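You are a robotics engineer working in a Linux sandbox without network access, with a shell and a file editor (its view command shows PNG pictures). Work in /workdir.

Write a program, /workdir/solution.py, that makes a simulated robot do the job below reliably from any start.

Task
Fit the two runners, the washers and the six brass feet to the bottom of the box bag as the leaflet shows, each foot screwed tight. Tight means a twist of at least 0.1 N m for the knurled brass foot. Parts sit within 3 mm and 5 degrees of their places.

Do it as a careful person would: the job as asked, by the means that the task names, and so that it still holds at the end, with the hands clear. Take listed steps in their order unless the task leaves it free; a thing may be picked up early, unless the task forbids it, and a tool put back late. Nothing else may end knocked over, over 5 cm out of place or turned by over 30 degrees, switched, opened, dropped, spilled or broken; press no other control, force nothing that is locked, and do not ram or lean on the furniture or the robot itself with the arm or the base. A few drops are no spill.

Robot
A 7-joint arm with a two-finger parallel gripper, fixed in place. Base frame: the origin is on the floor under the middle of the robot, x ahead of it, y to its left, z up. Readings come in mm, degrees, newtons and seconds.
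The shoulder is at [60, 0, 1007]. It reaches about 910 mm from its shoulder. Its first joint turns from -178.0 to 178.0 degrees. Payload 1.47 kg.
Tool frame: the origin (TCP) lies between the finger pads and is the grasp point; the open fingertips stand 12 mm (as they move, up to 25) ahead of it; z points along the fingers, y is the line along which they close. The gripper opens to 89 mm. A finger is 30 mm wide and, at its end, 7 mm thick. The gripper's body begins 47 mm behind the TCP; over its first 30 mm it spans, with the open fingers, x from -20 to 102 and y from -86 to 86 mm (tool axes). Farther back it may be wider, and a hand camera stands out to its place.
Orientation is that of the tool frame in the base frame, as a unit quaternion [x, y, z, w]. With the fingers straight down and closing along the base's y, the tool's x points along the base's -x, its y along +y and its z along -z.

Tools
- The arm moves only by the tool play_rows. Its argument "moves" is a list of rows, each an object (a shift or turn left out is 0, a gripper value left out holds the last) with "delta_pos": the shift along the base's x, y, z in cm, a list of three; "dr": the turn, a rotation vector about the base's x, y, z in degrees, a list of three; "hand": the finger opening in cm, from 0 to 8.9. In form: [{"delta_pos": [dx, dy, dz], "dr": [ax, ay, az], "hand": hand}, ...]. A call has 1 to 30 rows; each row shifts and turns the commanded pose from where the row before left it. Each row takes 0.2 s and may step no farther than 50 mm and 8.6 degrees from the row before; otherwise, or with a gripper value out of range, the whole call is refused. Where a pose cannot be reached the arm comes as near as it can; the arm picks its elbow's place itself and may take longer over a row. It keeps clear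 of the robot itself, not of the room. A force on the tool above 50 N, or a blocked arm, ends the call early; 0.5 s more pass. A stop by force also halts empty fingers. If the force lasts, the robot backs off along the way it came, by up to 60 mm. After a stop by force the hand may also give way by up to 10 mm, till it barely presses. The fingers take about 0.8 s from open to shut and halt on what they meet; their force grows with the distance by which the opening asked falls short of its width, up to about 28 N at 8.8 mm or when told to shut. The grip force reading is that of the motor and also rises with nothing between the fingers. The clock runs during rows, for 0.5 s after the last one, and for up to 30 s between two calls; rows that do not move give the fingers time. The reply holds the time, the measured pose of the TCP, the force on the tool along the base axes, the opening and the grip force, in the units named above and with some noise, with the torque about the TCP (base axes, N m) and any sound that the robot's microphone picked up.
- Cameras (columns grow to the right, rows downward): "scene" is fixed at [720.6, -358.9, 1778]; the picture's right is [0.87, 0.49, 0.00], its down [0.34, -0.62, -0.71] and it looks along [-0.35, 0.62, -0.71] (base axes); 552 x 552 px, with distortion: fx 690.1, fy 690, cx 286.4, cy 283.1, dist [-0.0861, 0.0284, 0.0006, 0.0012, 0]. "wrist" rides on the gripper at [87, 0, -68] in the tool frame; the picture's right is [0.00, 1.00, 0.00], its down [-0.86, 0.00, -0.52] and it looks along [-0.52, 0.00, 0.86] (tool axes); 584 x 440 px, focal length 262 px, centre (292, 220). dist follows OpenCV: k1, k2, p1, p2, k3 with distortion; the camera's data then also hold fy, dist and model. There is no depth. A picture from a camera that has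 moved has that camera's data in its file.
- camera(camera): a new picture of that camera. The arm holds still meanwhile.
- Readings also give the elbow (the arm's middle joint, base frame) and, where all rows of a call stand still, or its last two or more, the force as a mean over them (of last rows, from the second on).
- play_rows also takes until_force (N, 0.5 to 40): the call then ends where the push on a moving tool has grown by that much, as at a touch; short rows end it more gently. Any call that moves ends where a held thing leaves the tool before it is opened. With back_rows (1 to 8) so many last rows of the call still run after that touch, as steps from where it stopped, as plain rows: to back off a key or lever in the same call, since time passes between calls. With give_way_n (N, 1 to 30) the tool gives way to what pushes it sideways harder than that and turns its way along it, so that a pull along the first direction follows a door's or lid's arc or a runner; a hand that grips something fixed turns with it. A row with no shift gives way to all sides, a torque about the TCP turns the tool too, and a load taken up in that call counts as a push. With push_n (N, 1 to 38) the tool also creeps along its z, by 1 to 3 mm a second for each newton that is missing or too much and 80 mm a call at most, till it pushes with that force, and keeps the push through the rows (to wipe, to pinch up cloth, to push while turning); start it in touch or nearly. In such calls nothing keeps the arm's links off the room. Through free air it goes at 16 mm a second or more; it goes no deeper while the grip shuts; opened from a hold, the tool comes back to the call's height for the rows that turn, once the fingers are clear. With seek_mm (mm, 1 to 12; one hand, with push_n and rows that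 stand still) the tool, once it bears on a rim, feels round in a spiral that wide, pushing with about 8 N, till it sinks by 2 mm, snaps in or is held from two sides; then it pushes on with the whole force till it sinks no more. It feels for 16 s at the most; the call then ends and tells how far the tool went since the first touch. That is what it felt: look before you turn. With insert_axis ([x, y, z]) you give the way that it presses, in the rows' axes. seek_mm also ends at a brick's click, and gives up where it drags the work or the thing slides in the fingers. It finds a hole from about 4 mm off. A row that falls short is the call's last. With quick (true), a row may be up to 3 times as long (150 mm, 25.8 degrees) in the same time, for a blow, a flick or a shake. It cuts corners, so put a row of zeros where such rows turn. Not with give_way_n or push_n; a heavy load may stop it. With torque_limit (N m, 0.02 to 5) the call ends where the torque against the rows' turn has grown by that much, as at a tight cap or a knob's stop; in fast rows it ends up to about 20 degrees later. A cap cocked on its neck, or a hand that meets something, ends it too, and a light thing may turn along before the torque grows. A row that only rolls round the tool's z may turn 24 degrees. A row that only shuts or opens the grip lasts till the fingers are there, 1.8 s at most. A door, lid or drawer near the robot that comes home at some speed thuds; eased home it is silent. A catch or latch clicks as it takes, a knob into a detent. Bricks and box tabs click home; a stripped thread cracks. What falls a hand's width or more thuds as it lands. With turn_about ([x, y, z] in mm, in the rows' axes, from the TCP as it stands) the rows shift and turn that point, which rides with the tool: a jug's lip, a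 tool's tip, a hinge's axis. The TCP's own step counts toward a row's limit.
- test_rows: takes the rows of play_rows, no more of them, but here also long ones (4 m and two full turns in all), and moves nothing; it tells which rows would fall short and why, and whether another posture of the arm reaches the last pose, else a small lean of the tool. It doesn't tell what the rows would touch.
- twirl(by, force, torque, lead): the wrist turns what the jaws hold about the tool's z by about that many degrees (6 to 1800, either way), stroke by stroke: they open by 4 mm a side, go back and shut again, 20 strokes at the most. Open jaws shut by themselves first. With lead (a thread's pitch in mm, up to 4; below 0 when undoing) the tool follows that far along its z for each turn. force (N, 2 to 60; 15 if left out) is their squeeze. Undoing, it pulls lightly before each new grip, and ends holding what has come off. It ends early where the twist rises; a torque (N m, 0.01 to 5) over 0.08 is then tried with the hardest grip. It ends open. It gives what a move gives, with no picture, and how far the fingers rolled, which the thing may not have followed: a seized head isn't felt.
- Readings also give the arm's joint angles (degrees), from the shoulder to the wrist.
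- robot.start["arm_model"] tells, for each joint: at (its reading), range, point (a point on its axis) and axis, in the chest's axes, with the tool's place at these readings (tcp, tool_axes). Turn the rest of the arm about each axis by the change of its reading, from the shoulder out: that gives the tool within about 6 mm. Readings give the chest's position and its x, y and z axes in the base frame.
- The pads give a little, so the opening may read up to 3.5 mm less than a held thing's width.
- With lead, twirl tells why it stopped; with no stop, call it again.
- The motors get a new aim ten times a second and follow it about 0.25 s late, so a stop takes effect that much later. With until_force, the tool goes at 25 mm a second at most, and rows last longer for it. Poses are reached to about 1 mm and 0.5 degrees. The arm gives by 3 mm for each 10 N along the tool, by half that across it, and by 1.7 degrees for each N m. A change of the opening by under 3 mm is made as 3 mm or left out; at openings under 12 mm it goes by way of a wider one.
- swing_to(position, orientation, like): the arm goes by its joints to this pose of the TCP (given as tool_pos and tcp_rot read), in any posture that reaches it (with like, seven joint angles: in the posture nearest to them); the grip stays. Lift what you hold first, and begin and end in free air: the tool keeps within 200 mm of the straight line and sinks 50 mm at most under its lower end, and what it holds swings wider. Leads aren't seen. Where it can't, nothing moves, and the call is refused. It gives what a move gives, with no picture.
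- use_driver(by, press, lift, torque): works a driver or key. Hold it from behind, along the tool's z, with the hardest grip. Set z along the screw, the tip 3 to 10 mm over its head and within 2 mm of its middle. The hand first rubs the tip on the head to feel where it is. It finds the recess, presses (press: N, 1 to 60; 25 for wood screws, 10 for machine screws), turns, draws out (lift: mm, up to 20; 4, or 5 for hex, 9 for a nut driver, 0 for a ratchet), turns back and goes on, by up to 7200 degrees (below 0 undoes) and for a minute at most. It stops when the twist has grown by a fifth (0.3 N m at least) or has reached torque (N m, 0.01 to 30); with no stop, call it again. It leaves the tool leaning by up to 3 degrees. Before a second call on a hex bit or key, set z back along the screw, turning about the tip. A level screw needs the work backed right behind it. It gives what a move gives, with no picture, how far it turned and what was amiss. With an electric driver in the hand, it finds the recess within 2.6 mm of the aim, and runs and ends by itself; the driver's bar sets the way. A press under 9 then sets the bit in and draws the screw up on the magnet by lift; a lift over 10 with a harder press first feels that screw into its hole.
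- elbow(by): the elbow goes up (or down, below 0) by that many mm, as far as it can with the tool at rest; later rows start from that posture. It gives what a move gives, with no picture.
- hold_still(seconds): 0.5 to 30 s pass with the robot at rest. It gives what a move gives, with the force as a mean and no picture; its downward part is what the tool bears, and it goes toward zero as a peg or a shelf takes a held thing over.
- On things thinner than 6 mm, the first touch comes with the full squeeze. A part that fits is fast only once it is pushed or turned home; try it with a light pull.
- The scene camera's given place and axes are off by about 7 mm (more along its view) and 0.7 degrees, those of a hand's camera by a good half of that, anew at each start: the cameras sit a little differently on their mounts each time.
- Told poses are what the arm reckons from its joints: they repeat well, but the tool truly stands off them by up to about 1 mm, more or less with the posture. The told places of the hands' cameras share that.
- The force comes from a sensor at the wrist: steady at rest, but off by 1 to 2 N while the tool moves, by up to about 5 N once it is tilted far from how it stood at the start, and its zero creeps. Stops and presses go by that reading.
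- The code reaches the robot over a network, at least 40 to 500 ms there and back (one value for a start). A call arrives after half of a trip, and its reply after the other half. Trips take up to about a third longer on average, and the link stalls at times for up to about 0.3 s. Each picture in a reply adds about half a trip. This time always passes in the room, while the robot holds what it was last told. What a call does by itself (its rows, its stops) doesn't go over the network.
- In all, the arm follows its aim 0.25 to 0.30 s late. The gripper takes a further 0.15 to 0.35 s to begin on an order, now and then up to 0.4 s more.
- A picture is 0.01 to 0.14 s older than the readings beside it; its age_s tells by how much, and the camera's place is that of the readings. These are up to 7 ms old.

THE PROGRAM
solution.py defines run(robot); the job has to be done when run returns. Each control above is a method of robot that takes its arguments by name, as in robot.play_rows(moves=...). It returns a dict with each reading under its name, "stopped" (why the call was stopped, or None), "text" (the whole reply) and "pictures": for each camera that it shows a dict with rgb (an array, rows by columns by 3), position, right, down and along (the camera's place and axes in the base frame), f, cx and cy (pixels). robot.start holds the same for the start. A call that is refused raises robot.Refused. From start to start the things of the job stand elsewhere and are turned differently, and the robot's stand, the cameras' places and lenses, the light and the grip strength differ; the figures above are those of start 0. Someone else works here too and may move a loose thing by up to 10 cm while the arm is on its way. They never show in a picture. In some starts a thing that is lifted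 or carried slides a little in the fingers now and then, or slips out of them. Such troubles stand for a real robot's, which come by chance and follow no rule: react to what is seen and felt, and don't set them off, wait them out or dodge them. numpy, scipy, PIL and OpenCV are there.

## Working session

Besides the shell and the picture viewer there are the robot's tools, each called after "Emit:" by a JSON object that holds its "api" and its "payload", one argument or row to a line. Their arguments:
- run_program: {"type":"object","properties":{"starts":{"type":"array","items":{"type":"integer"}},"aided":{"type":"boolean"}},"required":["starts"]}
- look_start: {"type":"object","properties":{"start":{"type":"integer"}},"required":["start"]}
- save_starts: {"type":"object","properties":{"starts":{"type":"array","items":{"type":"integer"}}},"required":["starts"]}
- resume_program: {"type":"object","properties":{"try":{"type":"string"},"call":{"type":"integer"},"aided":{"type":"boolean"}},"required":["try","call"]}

Start 0 reads:
t: 0.0
tool_pos: [28.4, 409.8, 1056.6]
tcp_rot: [0.0, 1.0, 0.0, 0.0]
ft_force: [0.0, 0.0, 0.0]
wrist_torque: [0.0, 0.0, 0.0]
grip_width: 88.7
finger_force: 0.0
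joint angles: [93.0, -13.3, 1.2, 116.2, 0.3, 77.1, -85.9]
elbow: [60.0, -16.0, 1304.0]
chest position: [-0.1, -0.1, 1007.0]
chest axes: [[1.0, 0.0004, 0.0], [-0.0004, 1.0, 0.0], [0.0, 0.0, 1.0]]
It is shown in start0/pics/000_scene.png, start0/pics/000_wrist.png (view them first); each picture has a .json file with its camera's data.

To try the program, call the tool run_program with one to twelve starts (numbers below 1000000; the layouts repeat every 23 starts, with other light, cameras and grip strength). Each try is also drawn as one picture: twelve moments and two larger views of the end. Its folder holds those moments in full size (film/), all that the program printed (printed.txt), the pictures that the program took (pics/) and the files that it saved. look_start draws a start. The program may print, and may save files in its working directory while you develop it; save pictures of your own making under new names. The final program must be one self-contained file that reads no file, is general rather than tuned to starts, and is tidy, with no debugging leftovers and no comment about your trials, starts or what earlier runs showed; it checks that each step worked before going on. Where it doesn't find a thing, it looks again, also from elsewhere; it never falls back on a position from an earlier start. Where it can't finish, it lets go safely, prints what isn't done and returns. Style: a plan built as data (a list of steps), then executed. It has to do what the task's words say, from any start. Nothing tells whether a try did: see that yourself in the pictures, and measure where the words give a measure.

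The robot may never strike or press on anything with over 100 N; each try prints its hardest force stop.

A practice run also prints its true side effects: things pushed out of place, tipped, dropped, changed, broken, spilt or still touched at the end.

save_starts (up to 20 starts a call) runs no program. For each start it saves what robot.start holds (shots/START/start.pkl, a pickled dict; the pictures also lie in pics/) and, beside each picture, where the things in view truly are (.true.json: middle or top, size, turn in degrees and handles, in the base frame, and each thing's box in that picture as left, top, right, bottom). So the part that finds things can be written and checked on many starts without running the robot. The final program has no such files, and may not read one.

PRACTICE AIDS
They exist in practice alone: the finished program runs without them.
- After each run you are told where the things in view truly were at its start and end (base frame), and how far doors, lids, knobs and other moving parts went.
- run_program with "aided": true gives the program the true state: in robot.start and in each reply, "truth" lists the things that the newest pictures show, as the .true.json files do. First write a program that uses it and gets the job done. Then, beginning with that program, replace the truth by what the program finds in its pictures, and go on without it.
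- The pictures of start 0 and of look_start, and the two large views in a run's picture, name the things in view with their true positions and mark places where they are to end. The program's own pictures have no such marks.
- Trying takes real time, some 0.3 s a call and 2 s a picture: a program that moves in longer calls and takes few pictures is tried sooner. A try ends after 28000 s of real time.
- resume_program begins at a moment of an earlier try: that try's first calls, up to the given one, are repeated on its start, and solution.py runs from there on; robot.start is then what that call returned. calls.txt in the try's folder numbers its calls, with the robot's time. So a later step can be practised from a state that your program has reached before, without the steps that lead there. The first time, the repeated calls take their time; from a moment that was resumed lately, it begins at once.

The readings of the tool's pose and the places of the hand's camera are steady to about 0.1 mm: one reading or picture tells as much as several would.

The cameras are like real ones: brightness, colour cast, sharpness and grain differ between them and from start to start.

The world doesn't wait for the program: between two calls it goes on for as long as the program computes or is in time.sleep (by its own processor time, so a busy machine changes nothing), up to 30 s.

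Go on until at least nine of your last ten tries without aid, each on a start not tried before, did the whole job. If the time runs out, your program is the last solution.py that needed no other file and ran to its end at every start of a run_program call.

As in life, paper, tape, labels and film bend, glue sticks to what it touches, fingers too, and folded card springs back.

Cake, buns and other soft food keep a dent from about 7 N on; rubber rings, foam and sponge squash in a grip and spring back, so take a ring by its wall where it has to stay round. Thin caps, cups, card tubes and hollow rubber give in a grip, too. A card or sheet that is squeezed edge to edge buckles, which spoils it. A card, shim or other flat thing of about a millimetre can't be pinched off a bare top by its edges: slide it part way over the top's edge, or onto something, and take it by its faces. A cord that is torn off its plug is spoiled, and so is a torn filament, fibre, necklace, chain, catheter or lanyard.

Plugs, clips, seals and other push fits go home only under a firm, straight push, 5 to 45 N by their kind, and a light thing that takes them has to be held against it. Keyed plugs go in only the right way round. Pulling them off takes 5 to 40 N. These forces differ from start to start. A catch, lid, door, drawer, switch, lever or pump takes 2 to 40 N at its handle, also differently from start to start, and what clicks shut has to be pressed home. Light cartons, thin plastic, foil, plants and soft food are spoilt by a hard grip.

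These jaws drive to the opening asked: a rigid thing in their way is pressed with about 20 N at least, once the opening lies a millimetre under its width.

```bash
cd /workdir; ls -laR . | head -50; cat start0/pics/*.json; nproc; free -g; python3 -c "import cv2, scipy, numpy; print(cv2.__version__, scipy.__version__, numpy.__version__)"
```

```text
.:
total 16
drwxr-xr-x  4 agent agent 4096 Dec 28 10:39 .
drwxr-xr-x 22 root  root  4096 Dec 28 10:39 ..
drwxr-xr-x  2 agent agent 4096 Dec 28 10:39 pics
drwxr-xr-x  3 agent agent 4096 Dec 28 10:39 start0

./pics:
total 8
drwxr-xr-x 2 agent agent 4096 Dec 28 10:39 .
drwxr-xr-x 4 agent agent 4096 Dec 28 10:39 ..

./start0:
total 12
drwxr-xr-x 3 agent agent 4096 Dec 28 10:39 .
drwxr-xr-x 4 agent agent 4096 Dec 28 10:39 ..
drwxr-xr-x 2 agent agent 4096 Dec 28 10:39 pics

./start0/pics:
total 792
drwxr-xr-x 2 agent agent   4096 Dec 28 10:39 .
drwxr-xr-x 3 agent agent   4096 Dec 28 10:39 ..
-rw-r--r-- 1 agent agent    274 Jan  1  1970 000_scene.json
-rw-r--r-- 1 agent agent 475980 Jan  1  1970 000_scene.png
-rw-r--r-- 1 agent agent    190 Jan  1  1970 000_wrist.json
-rw-r--r-- 1 agent agent 312164 Jan  1  1970 000_wrist.png
{"position": [720.6, -358.9, 1778.0], "right": [0.8729, 0.4879, 0.0], "down": [0.3447, -0.6167, -0.7078], "along": [-0.3453, 0.6178, -0.7064], "f": 690.1, "cx": 286.4, "cy": 283.1, "fy": 690.0, "dist": [-0.0861, 0.0284, 0.0006, 0.0012, 0], "model": "radial", "age_s": 0.015}{"position": [-58.1, 409.7, 1124.3], "right": [0.0, 1.0, 0.0005], "down": [0.8557, -0.0004, 0.5174], "along": [0.5174, 0.0005, -0.8557], "f": 261.9, "cx": 292.0, "cy": 220.0, "age_s": 0.027}2
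               total        used        free      shared  buff/cache   available
Mem:               3           0           3           0           0           3
Swap:              0           0           0
4.12.0 1.16.1 2.3.5
```

View /workdir/start0/pics/000_scene.png

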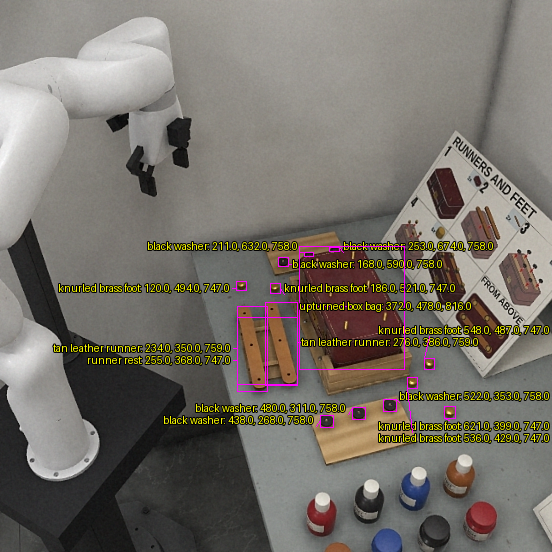

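View /workdir/start0/pics/000_wrist.png

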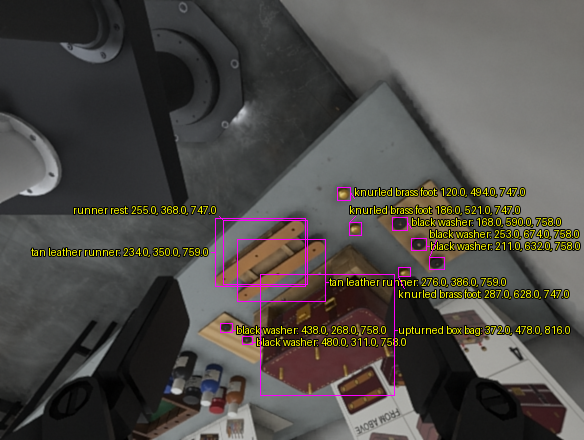

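Emit:
{"api": "save_starts", "payload": {
  "starts": [0,1,2,3,4,5,6,7,8,9,10,11]
}}

```text
shots/0: start.pkl, pics/000_scene.true.json, pics/000_wrist.true.json
shots/1: start.pkl, pics/000_scene.true.json, pics/000_wrist.true.json
shots/2: start.pkl, pics/000_scene.true.json, pics/000_wrist.true.json
shots/3: start.pkl, pics/000_scene.true.json, pics/000_wrist.true.json
shots/4: start.pkl, pics/000_scene.true.json, pics/000_wrist.true.json
shots/5: start.pkl, pics/000_scene.true.json, pics/000_wrist.true.json
shots/6: start.pkl, pics/000_scene.true.json, pics/000_wrist.true.json
shots/7: start.pkl, pics/000_scene.true.json, pics/000_wrist.true.json
shots/8: start.pkl, pics/000_scene.true.json, pics/000_wrist.true.json
shots/9: start.pkl, pics/000_scene.true.json, pics/000_wrist.true.json
shots/10: start.pkl, pics/000_scene.true.json, pics/000_wrist.true.json
shots/11: start.pkl, pics/000_scene.true.json, pics/000_wrist.true.json
```

Emit:
{"api": "save_starts", "payload": {
  "starts": [12,13,14,15,16,17,18,19,20,21,22]
}}

```text
shots/12: start.pkl, pics/000_scene.true.json, pics/000_wrist.true.json
shots/13: start.pkl, pics/000_scene.true.json, pics/000_wrist.true.json
shots/14: start.pkl, pics/000_scene.true.json, pics/000_wrist.true.json
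shots/15: start.pkl, pics/000_scene.true.json, pics/000_wrist.true.json
shots/16: start.pkl, pics/000_scene.true.json, pics/000_wrist.true.json
shots/17: start.pkl, pics/000_scene.true.json, pics/000_wrist.true.json
shots/18: start.pkl, pics/000_scene.true.json, pics/000_wrist.true.json
shots/19: start.pkl, pics/000_scene.true.json, pics/000_wrist.true.json
shots/20: start.pkl, pics/000_scene.true.json, pics/000_wrist.true.json
shots/21: start.pkl, pics/000_scene.true.json, pics/000_wrist.true.json
shots/22: start.pkl, pics/000_scene.true.json, pics/000_wrist.true.json
```

```bash
cd /workdir; ls -R shots/0; cat shots/0/pics/000_scene.true.json; echo; cat shots/0/pics/000_wrist.true.json; echo; python3 -c "
import pickle
d=pickle.load(open('shots/0/start.pkl','rb'))
for k,v in d.items():
    if k=='pictures':
        for c,p in v.items(): print(c,{a:(b if a!='rgb' else b.shape) for a,b in p.items()})
    else: print(k,repr(v))
"
```

```text
shots/0:
pics
start.pkl

shots/0/pics:
000_scene.json
000_scene.png
000_scene.true.json
000_wrist.json
000_wrist.png
000_wrist.true.json
{"time_s": 0.0, "things": [{"name": "tan leather runner", "centre": [234.0, 350.0, 759.0], "size": [210.0, 26.0, 8.0], "yaw": -49.0, "tilt": 0, "foot_top_z": [755.0, 763.0], "box": [237, 306, 267, 391]}, {"name": "tan leather runner", "centre": [276.0, 386.0, 759.0], "size": [210.0, 26.0, 8.0], "yaw": -49.0, "tilt": 0, "foot_top_z": [755.0, 763.0], "box": [265, 302, 297, 385]}, {"name": "black washer", "centre": [168.0, 590.0, 758.0], "size": [24.0, 24.0, 4.0], "yaw": -45.0, "tilt": 0, "foot_top_z": [756.0, 760.0], "box": [278, 257, 288, 266]}, {"name": "black washer", "centre": [211.0, 632.0, 758.0], "size": [24.0, 24.0, 4.0], "yaw": -45.0, "tilt": 0, "foot_top_z": [756.0, 760.0], "box": [304, 252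, 313, 256]}, {"name": "black washer", "centre": [253.0, 674.0, 758.0], "size": [24.0, 24.0, 4.0], "yaw": -45.0, "tilt": 0, "foot_top_z": [756.0, 760.0], "box": [329, 247, 339, 251]}, {"name": "black washer", "centre": [438.0, 268.0, 758.0], "size": [24.0, 24.0, 4.0], "yaw": -45.0, "tilt": 0, "foot_top_z": [756.0, 760.0], "box": [320, 415, 333, 427]}, {"name": "black washer", "centre": [480.0, 311.0, 758.0], "size": [24.0, 24.0, 4.0], "yaw": -45.0, "tilt": 0, "foot_top_z": [756.0, 760.0], "box": [352, 407, 365, 419]}, {"name": "black washer", "centre": [522.0, 353.0, 758.0], "size": [24.0, 24.0, 4.0], "yaw": -45.0, "tilt": 0, "foot_top_z": [756.0, 760.0], "box": [383, 399, 396, 411]}, {"name": "knurled brass foot", "centre": [186.0, 521.0, 747.0], "size": [18.0, 18.0, 14.0], "yaw": -140.0, "tilt": 0, "foot_top_z": [740.0, 753.0], "box": [270, 283, 280, 293]}, {"name": "knurled brass foot", "centre": [120.0, 494.0, 747.0], "size": [18.0, 18.0, 14.0], "yaw": 46.0, "tilt": 0, "foot_top_z": [740.0, 753.0], "box": [236, 281, 246, 290]}, {"name": "knurled brass foot", "centre": [287.0, 628.0, 747.0], "size": [18.0, 18.0, 14.0], "yaw": -131.0, "tilt": 0, "foot_top_z": [740.0, 753.0]}, {"name": "knurled brass foot", "centre": [621.0, 399.0, 747.0], "size": [18.0, 18.0, 14.0], "yaw": -124.0, "tilt": 0, "foot_top_z": [740.0, 753.0], "box": [444, 406, 455, 418]}, {"name": "knurled brass foot", "centre": [548.0, 487.0, 747.0], "size": [18.0, 18.0, 14.0], "yaw": -13.0, "tilt": 0, "foot_top_z": [740.0, 753.0], "box": [424, 358, 434, 369]}, {"name": "knurled brass foot", "centre": [536.0, 429.0, 747.0], "size": [18.0, 18.0, 14.0], "yaw": -77.0, "tilt": 0, "foot_top_z": [740.0, 753.0], "box": [407, 377, 417, 388]}, {"name": "runner rest", "centre": [255.0, 368.0, 747.0], "size": [150.0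, 90.0, 15.0], "yaw": -49.0, "tilt": 0, "foot_top_z": [740.0, 755.0], "box": [237, 317, 297, 384]}, {"name": "upturned box bag", "centre": [372.0, 478.0, 816.0], "size": [236.0, 138.0, 131.0], "yaw": -45.0, "tilt": 0, "foot_top_z": [750.0, 881.0], "box": [299, 246, 404, 369]}]}
{"time_s": 0.0, "things": [{"name": "tan leather runner", "centre": [234.0, 350.0, 759.0], "size": [210.0, 26.0, 8.0], "yaw": -49.0, "tilt": 0, "foot_top_z": [755.0, 763.0], "box": [215, 218, 305, 286]}, {"name": "tan leather runner", "centre": [276.0, 386.0, 759.0], "size": [210.0, 26.0, 8.0], "yaw": -49.0, "tilt": 0, "foot_top_z": [755.0, 763.0], "box": [237, 239, 325, 301]}, {"name": "black washer", "centre": [168.0, 590.0, 758.0], "size": [24.0, 24.0, 4.0], "yaw": -45.0, "tilt": 0, "foot_top_z": [756.0, 760.0], "box": [392, 217, 407, 230]}, {"name": "black washer", "centre": [211.0, 632.0, 758.0], "size": [24.0, 24.0, 4.0], "yaw": -45.0, "tilt": 0, "foot_top_z": [756.0, 760.0], "box": [411, 238, 426, 250]}, {"name": "black washer", "centre": [253.0, 674.0, 758.0], "size": [24.0, 24.0, 4.0], "yaw": -45.0, "tilt": 0, "foot_top_z": [756.0, 760.0], "box": [429, 257, 444, 269]}, {"name": "black washer", "centre": [438.0, 268.0, 758.0], "size": [24.0, 24.0, 4.0], "yaw": -45.0, "tilt": 0, "foot_top_z": [756.0, 760.0], "box": [220, 323, 232, 332]}, {"name": "black washer", "centre": [480.0, 311.0, 758.0], "size": [24.0, 24.0, 4.0], "yaw": -45.0, "tilt": 0, "foot_top_z": [756.0, 760.0], "box": [242, 336, 252, 344]}, {"name": "black washer", "centre": [522.0, 353.0, 758.0], "size": [24.0, 24.0, 4.0], "yaw": -45.0, "tilt": 0, "foot_top_z": [756.0, 760.0]}, {"name": "knurled brass foot", "centre": [186.0, 521.0, 747.0], "size": [18.0, 18.0, 14.0], "yaw": -140.0, "tilt": 0, "foot_top_z": [740.0, 753.0], "box":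 [349, 222, 361, 235]}, {"name": "knurled brass foot", "centre": [120.0, 494.0, 747.0], "size": [18.0, 18.0, 14.0], "yaw": 46.0, "tilt": 0, "foot_top_z": [740.0, 753.0], "box": [337, 187, 350, 200]}, {"name": "knurled brass foot", "centre": [287.0, 628.0, 747.0], "size": [18.0, 18.0, 14.0], "yaw": -131.0, "tilt": 0, "foot_top_z": [740.0, 753.0], "box": [398, 267, 410, 276]}, {"name": "knurled brass foot", "centre": [621.0, 399.0, 747.0], "size": [18.0, 18.0, 14.0], "yaw": -124.0, "tilt": 0, "foot_top_z": [740.0, 753.0]}, {"name": "knurled brass foot", "centre": [548.0, 487.0, 747.0], "size": [18.0, 18.0, 14.0], "yaw": -13.0, "tilt": 0, "foot_top_z": [740.0, 753.0]}, {"name": "knurled brass foot", "centre": [536.0, 429.0, 747.0], "size": [18.0, 18.0, 14.0], "yaw": -77.0, "tilt": 0, "foot_top_z": [740.0, 753.0]}, {"name": "runner rest", "centre": [255.0, 368.0, 747.0], "size": [150.0, 90.0, 15.0], "yaw": -49.0, "tilt": 0, "foot_top_z": [740.0, 755.0], "box": [223, 220, 307, 284]}, {"name": "upturned box bag", "centre": [372.0, 478.0, 816.0], "size": [236.0, 138.0, 131.0], "yaw": -45.0, "tilt": 0, "foot_top_z": [750.0, 881.0], "box": [260, 274, 394, 395]}]}
stopped None
text 't: 0.0\ntool_pos: [28.4, 409.8, 1056.6]\ntcp_rot: [0.0, 1.0, 0.0, 0.0]\nft_force: [0.0, 0.0, 0.0]\nwrist_torque: [0.0, 0.0, 0.0]\ngrip_width: 88.7\nfinger_force: 0.0\njoint angles: [93.0, -13.3, 1.2, 116.2, 0.3, 77.1, -85.9]\nelbow: [60.0, -16.0, 1304.0]\nchest position: [-0.1, -0.1, 1007.0]\nchest axes: [[1.0, 0.0004, 0.0], [-0.0004, 1.0, 0.0], [0.0, 0.0, 1.0]]'
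t 0.0
tool_pos [28.4, 409.8, 1056.6]
tcp_rot [0.0, 1.0, 0.0, 0.0]
ft_force [0.0, 0.0, 0.0]
wrist_torque [0.0, 0.0, 0.0]
grip_width 88.7
finger_force 0.0
joint angles [93.0, -13.3, 1.2, 116.2, 0.3, 77.1, -85.9]
elbow [60.0, -16.0, 1304.0]
chest position [-0.1, -0.1, 1007.0]
chest axes [[1.0, 0.0004, 0.0], [-0.0004, 1.0, 0.0], [0.0, 0.0, 1.0]]
scene {'position': array([ 720.6, -358.9, 1778. ]), 'right': array([0.8729, 0.4879, 0.    ]), 'down': array([ 0.3447, -0.6167, -0.7078]), 'along': array([-0.3453,  0.6178, -0.7064]), 'f': 690.1, 'cx': 286.4, 'cy': 283.1, 'fy': 690.0, 'dist': array([-0.0861,  0.0284,  0.0006,  0.0012,  0.    ]), 'model': 'radial', 'age_s': 0.015, 'rgb': (552, 552, 3)}
wrist {'position': array([ -58.1,  409.7, 1124.3]), 'right': array([0.e+00, 1.e+00, 5.e-04]), 'down': array([ 8.557e-01, -4.000e-04,  5.174e-01]), 'along': array([ 5.174e-01,  5.000e-04, -8.557e-01]), 'f': 261.9, 'cx': 292.0, 'cy': 220.0, 'age_s': 0.027, 'rgb': (440, 584, 3)}
arm_model {'at': [93.01, -13.28, 1.22, 116.17, 0.28, 77.12, -85.88], 'range': [[-175.0, 175.0], [-116.0, 118.0], [-175.0, 175.0], [-3.0, 181.0], [-175.0, 175.0], [-95.0, 178.0], [-175.0, 175.0]], 'point': [[60.0, 0.0, 0.0], [60.0, 0.0, 0.0], [63.5, -67.2, 285.2], [59.7, -16.3, 297.2], [34.0, 334.0, 296.3], [34.0, 334.0, 296.3], [28.6, 409.8, 199.3]], 'axis': [[0.0, 0.0, 1.0], [-0.9986, -0.0526, 0.0], [0.0121, -0.2294, 0.9733], [-0.9973, -0.0732, -0.0049], [-0.0703, 0.9723, -0.2231], [-0.9974, -0.0721, -0.0001], [0.0001, -0.0002, -1.0]], 'slides': [False, False, False, False, False, False, False], 'tcp': [28.6, 409.7, 49.5], 'tool_axes': [[-1.0, -0.0004, -0.0001], [-0.0004, 1.0, -0.0002], [0.0001, -0.0002, -1.0]]}
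```

```bash
cd /workdir; mkdir -p dev; cat > dev/montage.py <<'E'
import pickle,cv2,numpy as np,json
ims=[];ws=[]
for s in range(23):
    d=pickle.load(open(f'shots/{s}/start.pkl','rb'))
    a=d['pictures']['scene']['rgb'].copy(); cv2.putText(a,str(s),(10,30),0,1,(255,255,0),2); ims.append(a)
    a=d['pictures']['wrist']['rgb'].copy(); cv2.putText(a,str(s),(10,30),0,1,(255,255,0),2); ws.append(a)
    t=json.load(open(f'shots/{s}/pics/000_scene.true.json'))['things']
    bag=[x for x in t if 'bag' in x['name']]
    rest=[x for x in t if 'rest' in x['name']]
    print(s,d['tool_pos'],d['tcp_rot'],d['chest position'],[(b['centre'],b['size'],b['yaw'],b['foot_top_z']) for b in bag+rest], len(t), ims[-1].shape, ws[-1].shape, round(d['pictures']['wrist']['f'],1))
for k in range(4):
    g=ims[6*k:6*k+6]
    while len(g)<6: g.append(g[-1]*0)
    g=[cv2.resize(x,(552,552)) for x in g]
    cv2.imwrite(f'dev/m{k}.png',np.vstack([np.hstack(g[:3]),np.hstack(g[3:])])[...,::-1])
    g=ws[6*k:6*k+6]
    while len(g)<6: g.append(g[-1]*0)
    g=[cv2.resize(x,(584,440)) for x in g]
    cv2.imwrite(f'dev/w{k}.png',np.vstack([np.hstack(g[:3]),np.hstack(g[3:])])[...,::-1])
E
python3 dev/montage.py
```

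```text
0 [28.4, 409.8, 1056.6] [0.0, 1.0, 0.0, 0.0] [-0.1, -0.1, 1007.0] [([372.0, 478.0, 816.0], [236.0, 138.0, 131.0], -45.0, [750.0, 881.0]), ([255.0, 368.0, 747.0], [150.0, 90.0, 15.0], -49.0, [740.0, 755.0])] 16 (552, 552, 3) (440, 584, 3) 261.9
1 [390.3, -38.0, 1104.4] [0.0, 1.0, 0.0, 0.0] [-0.1, -0.1, 1007.1] [] 16 (552, 552, 3) (440, 584, 3) 261.9
2 [390.1, 28.8, 1109.5] [0.001, 1.0, 0.0, 0.0] [0.0, 0.1, 1007.1] [([651.0, 175.0, 816.0], [236.0, 138.0, 131.0], -90.0, [750.0, 881.0]), ([480.0, 200.0, 747.0], [150.0, 90.0, 15.0], -103.0, [740.0, 755.0])] 16 (552, 552, 3) (440, 584, 3) 261.9
3 [216.6, 396.7, 1051.2] [0.0, 1.0, 0.0, 0.0] [-0.1, 0.1, 1006.8] [([301.0, 549.0, 816.0], [236.0, 138.0, 131.0], -45.0, [750.0, 881.0]), ([171.0, 458.0, 747.0], [150.0, 90.0, 15.0], -34.0, [740.0, 755.0])] 16 (552, 552, 3) (440, 584, 3) 261.9
4 [432.9, 260.8, 1113.5] [0.0, 1.0, 0.001, 0.0] [-0.0, -0.1, 1007.0] [([473.0, 94.0, 747.0], [150.0, 90.0, 15.0], -88.0, [740.0, 755.0])] 16 (552, 552, 3) (440, 584, 3) 261.9
5 [346.7, 406.5, 1130.1] [-0.001, 1.0, 0.001, 0.0] [0.1, 0.1, 1007.0] [([372.0, 549.0, 816.0], [236.0, 138.0, 131.0], -45.0, [750.0, 881.0]), ([284.0, 424.0, 747.0], [150.0, 90.0, 15.0], -49.0, [740.0, 755.0])] 16 (552, 552, 3) (440, 584, 3) 261.9
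6 [366.8, 137.2, 1102.1] [-0.001, 1.0, 0.0, 0.0] [-0.0, -0.1, 1007.0] [] 16 (552, 552, 3) (440, 584, 3) 261.9
7 [462.0, -204.5, 1116.3] [0.0, 1.0, 0.0, -0.001] [-0.1, -0.1, 1007.1] [] 16 (552, 552, 3) (440, 584, 3) 261.9
8 [424.8, -183.1, 1109.9] [0.0, 1.0, 0.0, 0.0] [0.2, 0.2, 1006.9] [] 16 (552, 552, 3) (440, 584, 3) 261.9
9 [407.0, 345.8, 1061.1] [0.0, 1.0, 0.0, 0.001] [0.0, -0.1, 1006.9] [([451.0, 175.0, 816.0], [236.0, 138.0, 131.0], -90.0, [750.0, 881.0])] 16 (552, 552, 3) (440, 584, 3) 261.9
10 [358.4, 169.3, 1152.7] [-0.001, 1.0, -0.001, -0.001] [0.1, 0.2, 1007.0] [] 16 (552, 552, 3) (440, 584, 3) 261.9
11 [408.0, -218.9, 1051.1] [0.0, 1.0, 0.0, 0.0] [0.2, 0.3, 1006.9] [] 16 (552, 552, 3) (440, 584, 3) 261.9
12 [389.1, -48.4, 1119.3] [-0.001, 1.0, -0.002, 0.002] [0.1, -0.1, 1006.9] [([482.0, 141.0, 747.0], [150.0, 90.0, 15.0], -96.0, [740.0, 755.0])] 16 (552, 552, 3) (440, 584, 3) 261.9
13 [89.3, 441.3, 1057.4] [-0.001, 1.0, 0.0, 0.0] [-0.0, -0.0, 1007.2] [([251.0, 355.0, 747.0], [150.0, 90.0, 15.0], -36.0, [740.0, 755.0])] 16 (552, 552, 3) (440, 584, 3) 261.9
14 [308.3, 331.0, 1149.5] [0.0, 1.0, 0.001, 0.0] [0.2, 0.1, 1007.0] [([407.0, 514.0, 816.0], [236.0, 138.0, 131.0], -45.0, [750.0, 881.0]), ([329.0, 377.0, 747.0], [150.0, 90.0, 15.0], -47.0, [740.0, 755.0])] 16 (552, 552, 3) (440, 584, 3) 261.9
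15 [-115.1, 418.1, 1123.0] [-0.001, 1.0, 0.0, 0.0] [-0.0, 0.0, 1006.9] [] 14 (552, 552, 3) (440, 584, 3) 261.9
16 [-73.7, 359.8, 1142.1] [0.0, 1.0, 0.0, 0.0] [0.1, 0.0, 1006.9] [] 14 (552, 552, 3) (440, 584, 3) 261.9
17 [430.2, 190.0, 1135.4] [-0.001, 1.0, 0.0, 0.0] [-0.1, 0.1, 1006.9] [] 16 (552, 552, 3) (440, 584, 3) 261.9
18 [-45.0, 495.4, 1061.1] [-0.001, 1.0, -0.001, 0.0] [0.2, 0.0, 1006.9] [([241.0, 371.0, 747.0], [150.0, 90.0, 15.0], -43.0, [740.0, 755.0])] 16 (552, 552, 3) (440, 584, 3) 261.9
19 [-136.7, 373.0, 1109.5] [0.0, 1.0, 0.001, 0.0] [-0.1, 0.0, 1007.0] [] 14 (552, 552, 3) (440, 584, 3) 261.9
20 [0.7, 357.4, 1100.5] [-0.001, 1.0, 0.0, 0.0] [0.0, 0.1, 1007.0] [([301.0, 478.0, 816.0], [236.0, 138.0, 131.0], -45.0, [750.0, 881.0]), ([200.0, 337.0, 747.0], [150.0, 90.0, 15.0], -48.0, [740.0, 755.0])] 16 (552, 552, 3) (440, 584, 3) 261.9
21 [377.5, 102.8, 1101.3] [0.0, 1.0, 0.0, 0.0] [0.1, -0.0, 1006.9] [] 16 (552, 552, 3) (440, 584, 3) 261.9
22 [415.8, -203.5, 1066.3] [0.0, 1.0, 0.0, 0.0] [0.1, 0.1, 1007.1] [] 16 (552, 552, 3) (440, 584, 3) 261.9
```

View /workdir/dev/m0.png

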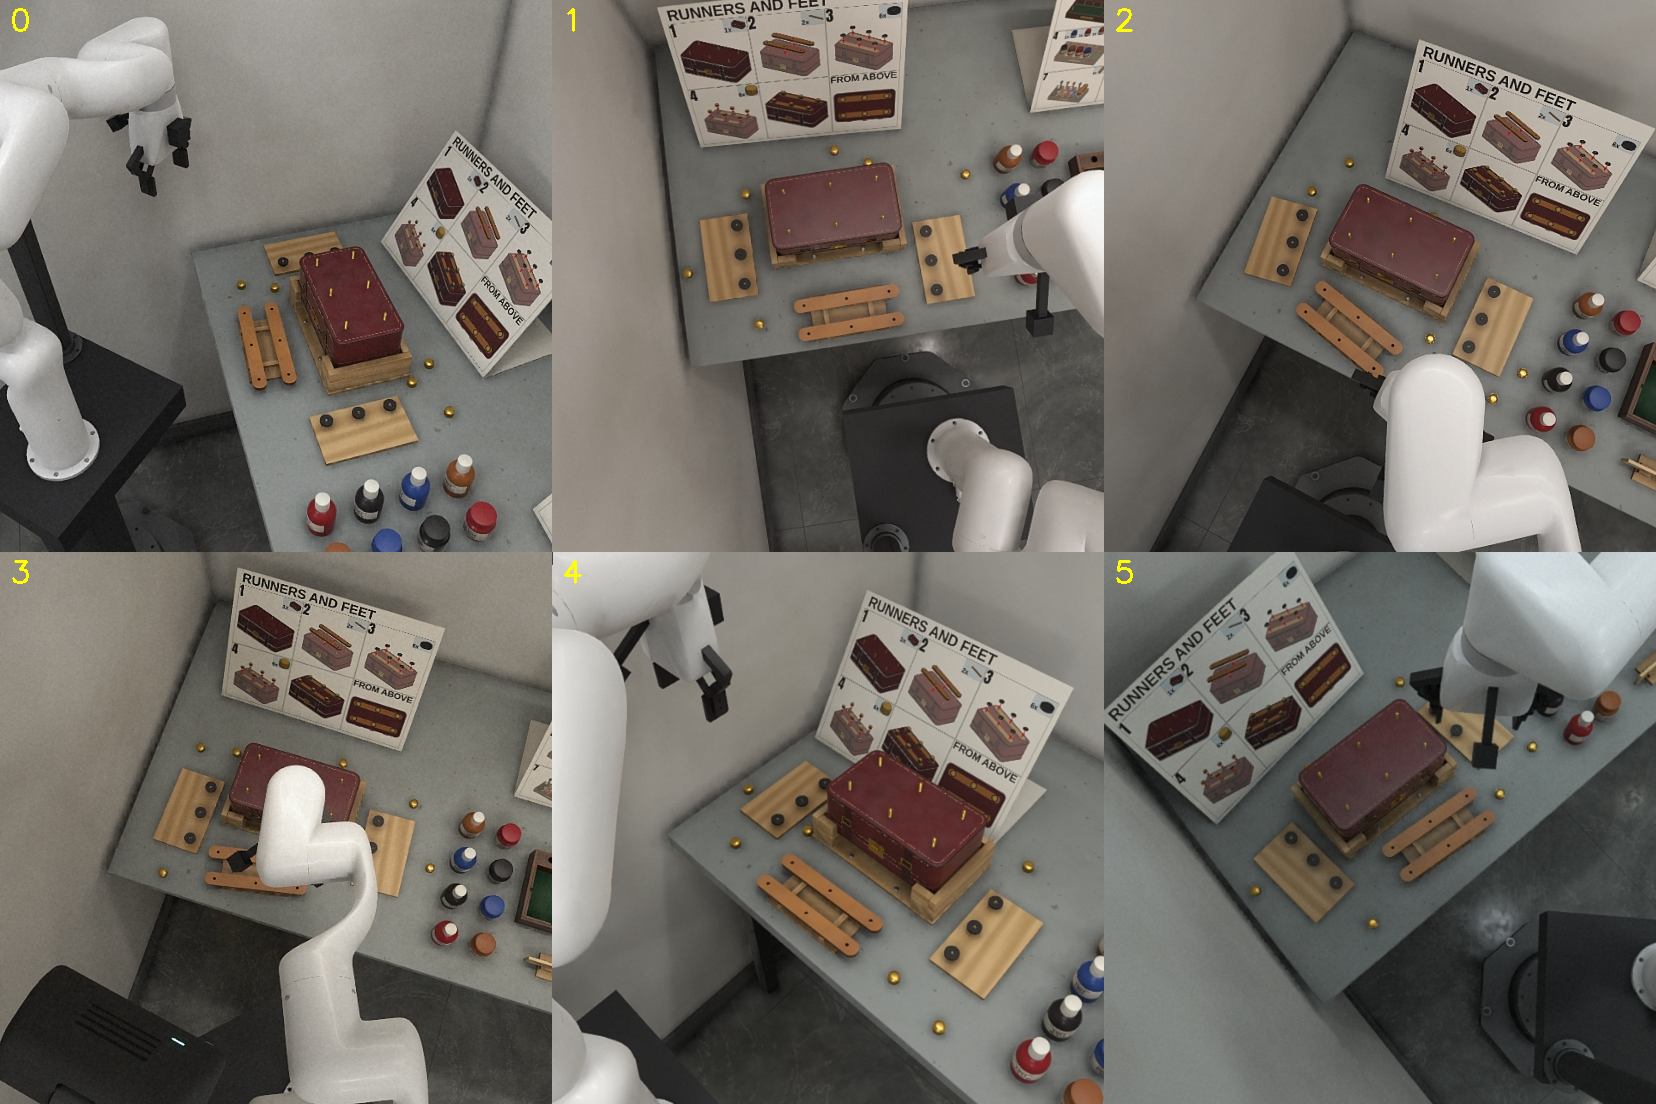

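View /workdir/dev/w0.png

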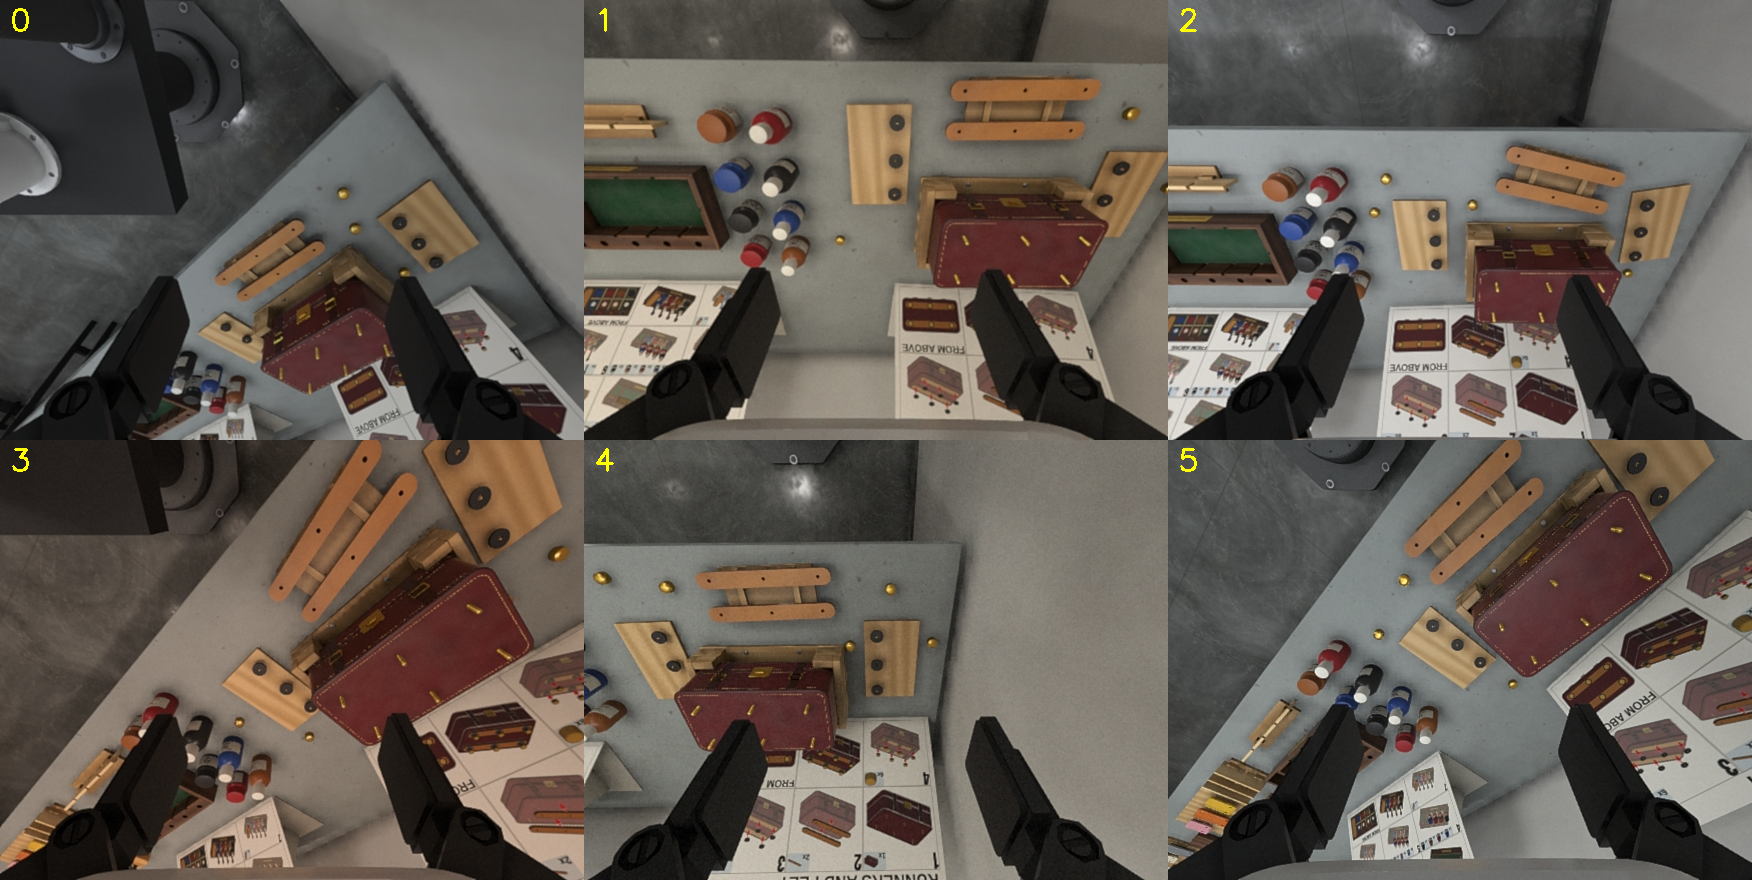

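```bash
cd /workdir; cat > dev/lst.py <<'E'
import json
for s in range(23):
    t=json.load(open(f'shots/{s}/pics/000_scene.true.json'))['things']
    print(s)
    import collections
    g=collections.OrderedDict()
    for x in t: g.setdefault(x['name'],[]).append(x)
    for n,l in g.items():
        print('  ',n,l[0]['size'],l[0]['foot_top_z'],' '.join('(%d,%d;%d)'%(x['centre'][0],x['centre'][1],x['yaw']) if 'foot' not in n and 'washer' not in n else '(%d,%d)'%(x['centre'][0],x['centre'][1]) for x in l))
E
python3 dev/lst.py
```

```text
0
   tan leather runner [210.0, 26.0, 8.0] [755.0, 763.0] (234,350;-49) (276,386;-49)
   black washer [24.0, 24.0, 4.0] [756.0, 760.0] (168,590) (211,632) (253,674) (438,268) (480,311) (522,353)
   knurled brass foot [18.0, 18.0, 14.0] [740.0, 753.0] (186,521) (120,494) (287,628) (621,399) (548,487) (536,429)
   runner rest [150.0, 90.0, 15.0] [740.0, 755.0] (255,368;-49)
   upturned box bag [236.0, 138.0, 131.0] [750.0, 881.0] (372,478;-45)
1
   tan leather runner [210.0, 26.0, 8.0] [755.0, 763.0] (333,173;-89) (389,173;-89)
   black washer [24.0, 24.0, 4.0] [756.0, 760.0] (449,370) (509,370) (569,370) (380,-7) (440,-6) (500,-5)
   knurled brass foot [18.0, 18.0, 14.0] [740.0, 753.0] (366,354) (634,346) (489,484) (698,152) (661,87) (608,-109)
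   fittings board [100.0, 170.0, 22.0] [740.0, 761.0] (440,-33;-89)
   red tint bottle [46.0, 46.0, 84.0] [740.0, 824.0] (384,-194;-94)
2
   tan leather runner [210.0, 26.0, 8.0] [755.0, 763.0] (453,206;-103) (507,193;-103)
   black washer [24.0, 24.0, 4.0] [756.0, 760.0] (526,369) (585,379) (644,390) (549,-20) (609,-20) (669,-20)
   knurled brass foot [18.0, 18.0, 14.0] [740.0, 753.0] (702,400) (793,361) (481,-102) (533,52) (550,-134)
   runner rest [150.0, 90.0, 15.0] [740.0, 755.0] (480,200;-103)
   red tint bottle [46.0, 46.0, 84.0] [740.0, 824.0] (484,-194;-94)
   upturned box bag [236.0, 138.0, 131.0] [750.0, 881.0] (651,175;-90)
3
   tan leather runner [210.0, 26.0, 8.0] [755.0, 763.0] (155,435;-34) (187,482;-34)
   black washer [24.0, 24.0, 4.0] [756.0, 760.0] (77,584) (121,626) (164,667) (362,349) (403,393) (444,437)
   knurled brass foot [18.0, 18.0, 14.0] [740.0, 753.0] (185,765) (-5,547) (250,718) (534,439) (444,589) (493,301)
   upturned box bag [236.0, 138.0, 131.0] [750.0, 881.0] (301,549;-45)
   runner rest [150.0, 90.0, 15.0] [740.0, 755.0] (171,458;-34)
4
   tan leather runner [210.0, 26.0, 8.0] [755.0, 763.0] (445,93;-88) (501,95;-88)
   black washer [24.0, 24.0, 4.0] [756.0, 760.0] (549,270) (609,270) (669,270) (547,-115) (607,-113) (667,-112)
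   knurled brass foot [18.0, 18.0, 14.0] [740.0, 753.0] (568,373) (468,293) (574,220) (461,-74) (772,-108) (446,-171)
   runner rest [150.0, 90.0, 15.0] [740.0, 755.0] (473,94;-88)
   fittings board [100.0, 170.0, 22.0] [740.0, 761.0] (609,297;-90)
5
   tan leather runner [210.0, 26.0, 8.0] [755.0, 763.0] (263,406;-49) (306,442;-49)
   black washer [24.0, 24.0, 4.0] [756.0, 760.0] (178,603) (216,649) (254,696) (456,359) (495,404) (535,449)
   knurled brass foot [18.0, 18.0, 14.0] [740.0, 753.0] (112,531) (151,751) (376,313) (597,523) (479,254)
   upturned box bag [236.0, 138.0, 131.0] [750.0, 881.0] (372,549;-45)
   runner rest [150.0, 90.0, 15.0] [740.0, 755.0] (284,424;-49)
   fittings board [100.0, 170.0, 22.0] [740.0, 761.0] (515,386;-41)
6
   tan leather runner [210.0, 26.0, 8.0] [755.0, 763.0] (172,349;-45) (211,388;-45)
   black washer [24.0, 24.0, 4.0] [756.0, 760.0] (97,522) (139,564) (182,606) (390,231) (414,286) (437,341)
   knurled brass foot [18.0, 18.0, 14.0] [740.0, 753.0] (223,746) (58,461) (117,630) (307,219) (182,274) (352,165)
   red tint bottle [46.0, 46.0, 84.0] [740.0, 824.0] (444,99;-49)
   black tint bottle [46.0, 46.0, 84.0] [740.0, 824.0] (500,155;-25)
7
   tan leather runner [210.0, 26.0, 8.0] [755.0, 763.0] (453,257;-83) (508,264;-83)
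   black washer [24.0, 24.0, 4.0] [756.0, 760.0] (549,420) (609,420) (669,420) (535,37) (595,38) (655,38)
   knurled brass foot [18.0, 18.0, 14.0] [740.0, 753.0] (445,398) (760,434) (732,518) (752,3) (749,71) (556,-77)
   red tint bottle [46.0, 46.0, 84.0] [740.0, 824.0] (484,-144;-94)
   brown polish jar [47.0, 47.0, 53.0] [740.0, 793.0] (484,-222;-95)
8
   tan leather runner [210.0, 26.0, 8.0] [755.0, 763.0] (348,57;-79) (403,68;-79)
   black washer [24.0, 24.0, 4.0] [756.0, 760.0] (432,303) (491,293) (550,283) (484,-155) (544,-158) (604,-162)
   knurled brass foot [18.0, 18.0, 14.0] [740.0, 753.0] (362,318) (695,366) (437,207) (405,-201) (665,-128) (334,-74)
   black tint bottle [46.0, 46.0, 84.0] [740.0, 824.0] (463,-294;-70)
   red tint bottle [46.0, 46.0, 84.0] [740.0, 824.0] (384,-294;-94)
9
   tan leather runner [210.0, 26.0, 8.0] [755.0, 763.0] (279,152;-90) (335,152;-90)
   black washer [24.0, 24.0, 4.0] [756.0, 760.0] (326,395) (386,398) (446,400) (383,-17) (443,-16) (503,-16)
   knurled brass foot [18.0, 18.0, 14.0] [740.0, 753.0] (220,224) (576,462) (282,311) (433,-129) (556,-28) (313,-52)
   upturned box bag [236.0, 138.0, 131.0] [750.0, 881.0] (451,175;-90)
   fittings board [100.0, 170.0, 22.0] [740.0, 761.0] (385,425;-88)
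10
   tan leather runner [210.0, 26.0, 8.0] [755.0, 763.0] (216,441;-32) (246,488;-32)
   black washer [24.0, 24.0, 4.0] [756.0, 760.0] (126,650) (169,692) (211,735) (395,370) (435,415) (476,459)
   knurled brass foot [18.0, 18.0, 14.0] [740.0, 753.0] (111,795) (143,589) (35,668) (362,270) (507,380) (564,372)
   red tint bottle [46.0, 46.0, 84.0] [740.0, 824.0] (479,205;-49)
   brown polish jar [47.0, 47.0, 53.0] [740.0, 793.0] (535,150;-50)
11
   tan leather runner [210.0, 26.0, 8.0] [755.0, 763.0] (454,181;-84) (509,187;-84)
   black washer [24.0, 24.0, 4.0] [756.0, 760.0] (549,370) (609,370) (669,370) (503,-43) (562,-52) (622,-60)
   knurled brass foot [18.0, 18.0, 14.0] [740.0, 753.0] (590,319) (436,388) (747,404) (754,-61) (679,12) (702,-37)
   red tint bottle [46.0, 46.0, 84.0] [740.0, 824.0] (484,-194;-94)
   brown polish jar [47.0, 47.0, 53.0] [740.0, 793.0] (484,-272;-95)
12
   tan leather runner [210.0, 26.0, 8.0] [755.0, 763.0] (454,144;-96) (510,138;-96)
   black washer [24.0, 24.0, 4.0] [756.0, 760.0] (482,352) (540,340) (599,327) (558,-92) (618,-96) (677,-101)
   knurled brass foot [18.0, 18.0, 14.0] [740.0, 753.0] (758,367) (777,426) (566,407) (526,-27) (443,-98) (827,-167)
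   red tint bottle [46.0, 46.0, 84.0] [740.0, 824.0] (484,-244;-94)
   runner rest [150.0, 90.0, 15.0] [740.0, 755.0] (482,141;-96)
13
   tan leather runner [210.0, 26.0, 8.0] [755.0, 763.0] (234,332;-36) (267,377;-36)
   black washer [24.0, 24.0, 4.0] [756.0, 760.0] (162,544) (204,586) (247,629) (458,296) (514,317) (570,339)
   knurled brass foot [18.0, 18.0, 14.0] [740.0, 753.0] (292,674) (92,528) (215,539) (542,229) (590,441) (423,163)
   runner rest [150.0, 90.0, 15.0] [740.0, 755.0] (251,355;-36)
   fittings board [100.0, 170.0, 22.0] [740.0, 761.0] (185,605;-45)
14
   tan leather runner [210.0, 26.0, 8.0] [755.0, 763.0] (308,358;-47) (350,396;-47)
   black washer [24.0, 24.0, 4.0] [756.0, 760.0] (212,575) (255,617) (297,660) (473,304) (515,346) (558,388)
   knurled brass foot [18.0, 18.0, 14.0] [740.0, 753.0] (121,642) (193,706) (147,518) (627,446) (465,191) (574,504)
   upturned box bag [236.0, 138.0, 131.0] [750.0, 881.0] (407,514;-45)
   runner rest [150.0, 90.0, 15.0] [740.0, 755.0] (329,377;-47)
15
   tan leather runner [210.0, 26.0, 8.0] [755.0, 763.0] (251,420;-50) (294,456;-50)
   black washer [24.0, 24.0, 4.0] [756.0, 760.0] (137,622) (179,666) (220,709) (403,238) (418,296) (432,354)
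   knurled brass foot [18.0, 18.0, 14.0] [740.0, 753.0] (175,553) (41,571) (331,789) (517,607) (215,378) (456,662)
16
   tan leather runner [210.0, 26.0, 8.0] [755.0, 763.0] (136,384;-45) (176,424;-45)
   black washer [24.0, 24.0, 4.0] [756.0, 760.0] (45,571) (75,623) (105,675) (332,303) (374,346) (416,388)
   knurled brass foot [18.0, 18.0, 14.0] [740.0, 753.0] (217,711) (24,481) (199,800) (89,373) (402,232) (257,288)
17
   tan leather runner [210.0, 26.0, 8.0] [755.0, 763.0] (294,373;-49) (336,410;-49)
   black washer [24.0, 24.0, 4.0] [756.0, 760.0] (223,573) (252,626) (281,678) (462,250) (506,291) (550,332)
   knurled brass foot [18.0, 18.0, 14.0] [740.0, 753.0] (189,495) (269,779) (437,314) (517,159) (626,301)
   red tint bottle [46.0, 46.0, 84.0] [740.0, 824.0] (550,135;-49)
   black tint bottle [46.0, 46.0, 84.0] [740.0, 824.0] (606,190;-25)
   fittings board [100.0, 170.0, 22.0] [740.0, 761.0] (524,271;-47)
18
   tan leather runner [210.0, 26.0, 8.0] [755.0, 763.0] (222,351;-43) (260,392;-43)
   black washer [24.0, 24.0, 4.0] [756.0, 760.0] (109,555) (155,594) (200,633) (394,321) (438,362) (481,404)
   knurled brass foot [18.0, 18.0, 14.0] [740.0, 753.0] (19,532) (229,744) (333,701) (416,210) (312,244) (550,495)
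   fittings board [100.0, 170.0, 22.0] [740.0, 761.0] (137,615;-49)
   runner rest [150.0, 90.0, 15.0] [740.0, 755.0] (241,371;-43)
19
   tan leather runner [210.0, 26.0, 8.0] [755.0, 763.0] (153,347;-53) (198,381;-53)
   black washer [24.0, 24.0, 4.0] [756.0, 760.0] (12,515) (51,561) (89,607) (312,250) (352,295) (393,339)
   knurled brass foot [18.0, 18.0, 14.0] [740.0, 753.0] (201,709) (94,728) (321,624) (575,387) (282,192) (520,378)
20
   tan leather runner [210.0, 26.0, 8.0] [755.0, 763.0] (179,319;-48) (221,356;-48)
   black washer [24.0, 24.0, 4.0] [756.0, 760.0] (114,601) (159,641) (205,680) (414,311) (456,355) (497,398)
   knurled brass foot [18.0, 18.0, 14.0] [740.0, 753.0] (80,435) (160,721) (125,523) (573,306) (428,230) (351,292)
   runner rest [150.0, 90.0, 15.0] [740.0, 755.0] (200,337;-48)
   upturned box bag [236.0, 138.0, 131.0] [750.0, 881.0] (301,478;-45)
21
   tan leather runner [210.0, 26.0, 8.0] [755.0, 763.0] (212,368;-55) (258,400;-55)
   black washer [24.0, 24.0, 4.0] [756.0, 760.0] (162,544) (204,586) (247,629) (397,231) (438,275) (480,318)
   knurled brass foot [18.0, 18.0, 14.0] [740.0, 753.0] (327,664) (294,695) (83,457) (345,290) (575,346) (591,269)
   red tint bottle [46.0, 46.0, 84.0] [740.0, 824.0] (515,99;-49)
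   black tint bottle [46.0, 46.0, 84.0] [740.0, 824.0] (571,155;-25)
22
   tan leather runner [210.0, 26.0, 8.0] [755.0, 763.0] (323,125;-92) (379,123;-92)
   black washer [24.0, 24.0, 4.0] [756.0, 760.0] (399,270) (459,270) (519,270) (426,-97) (486,-100) (546,-104)
   knurled brass foot [18.0, 18.0, 14.0] [748.0, 761.0] (454,327) (663,346) (340,264) (343,-66) (333,-143) (385,-215)
   black tint bottle [46.0, 46.0, 84.0] [740.0, 824.0] (413,-294;-70)
   blue tint bottle [46.0, 46.0, 84.0] [740.0, 824.0] (492,-294;-106)
```

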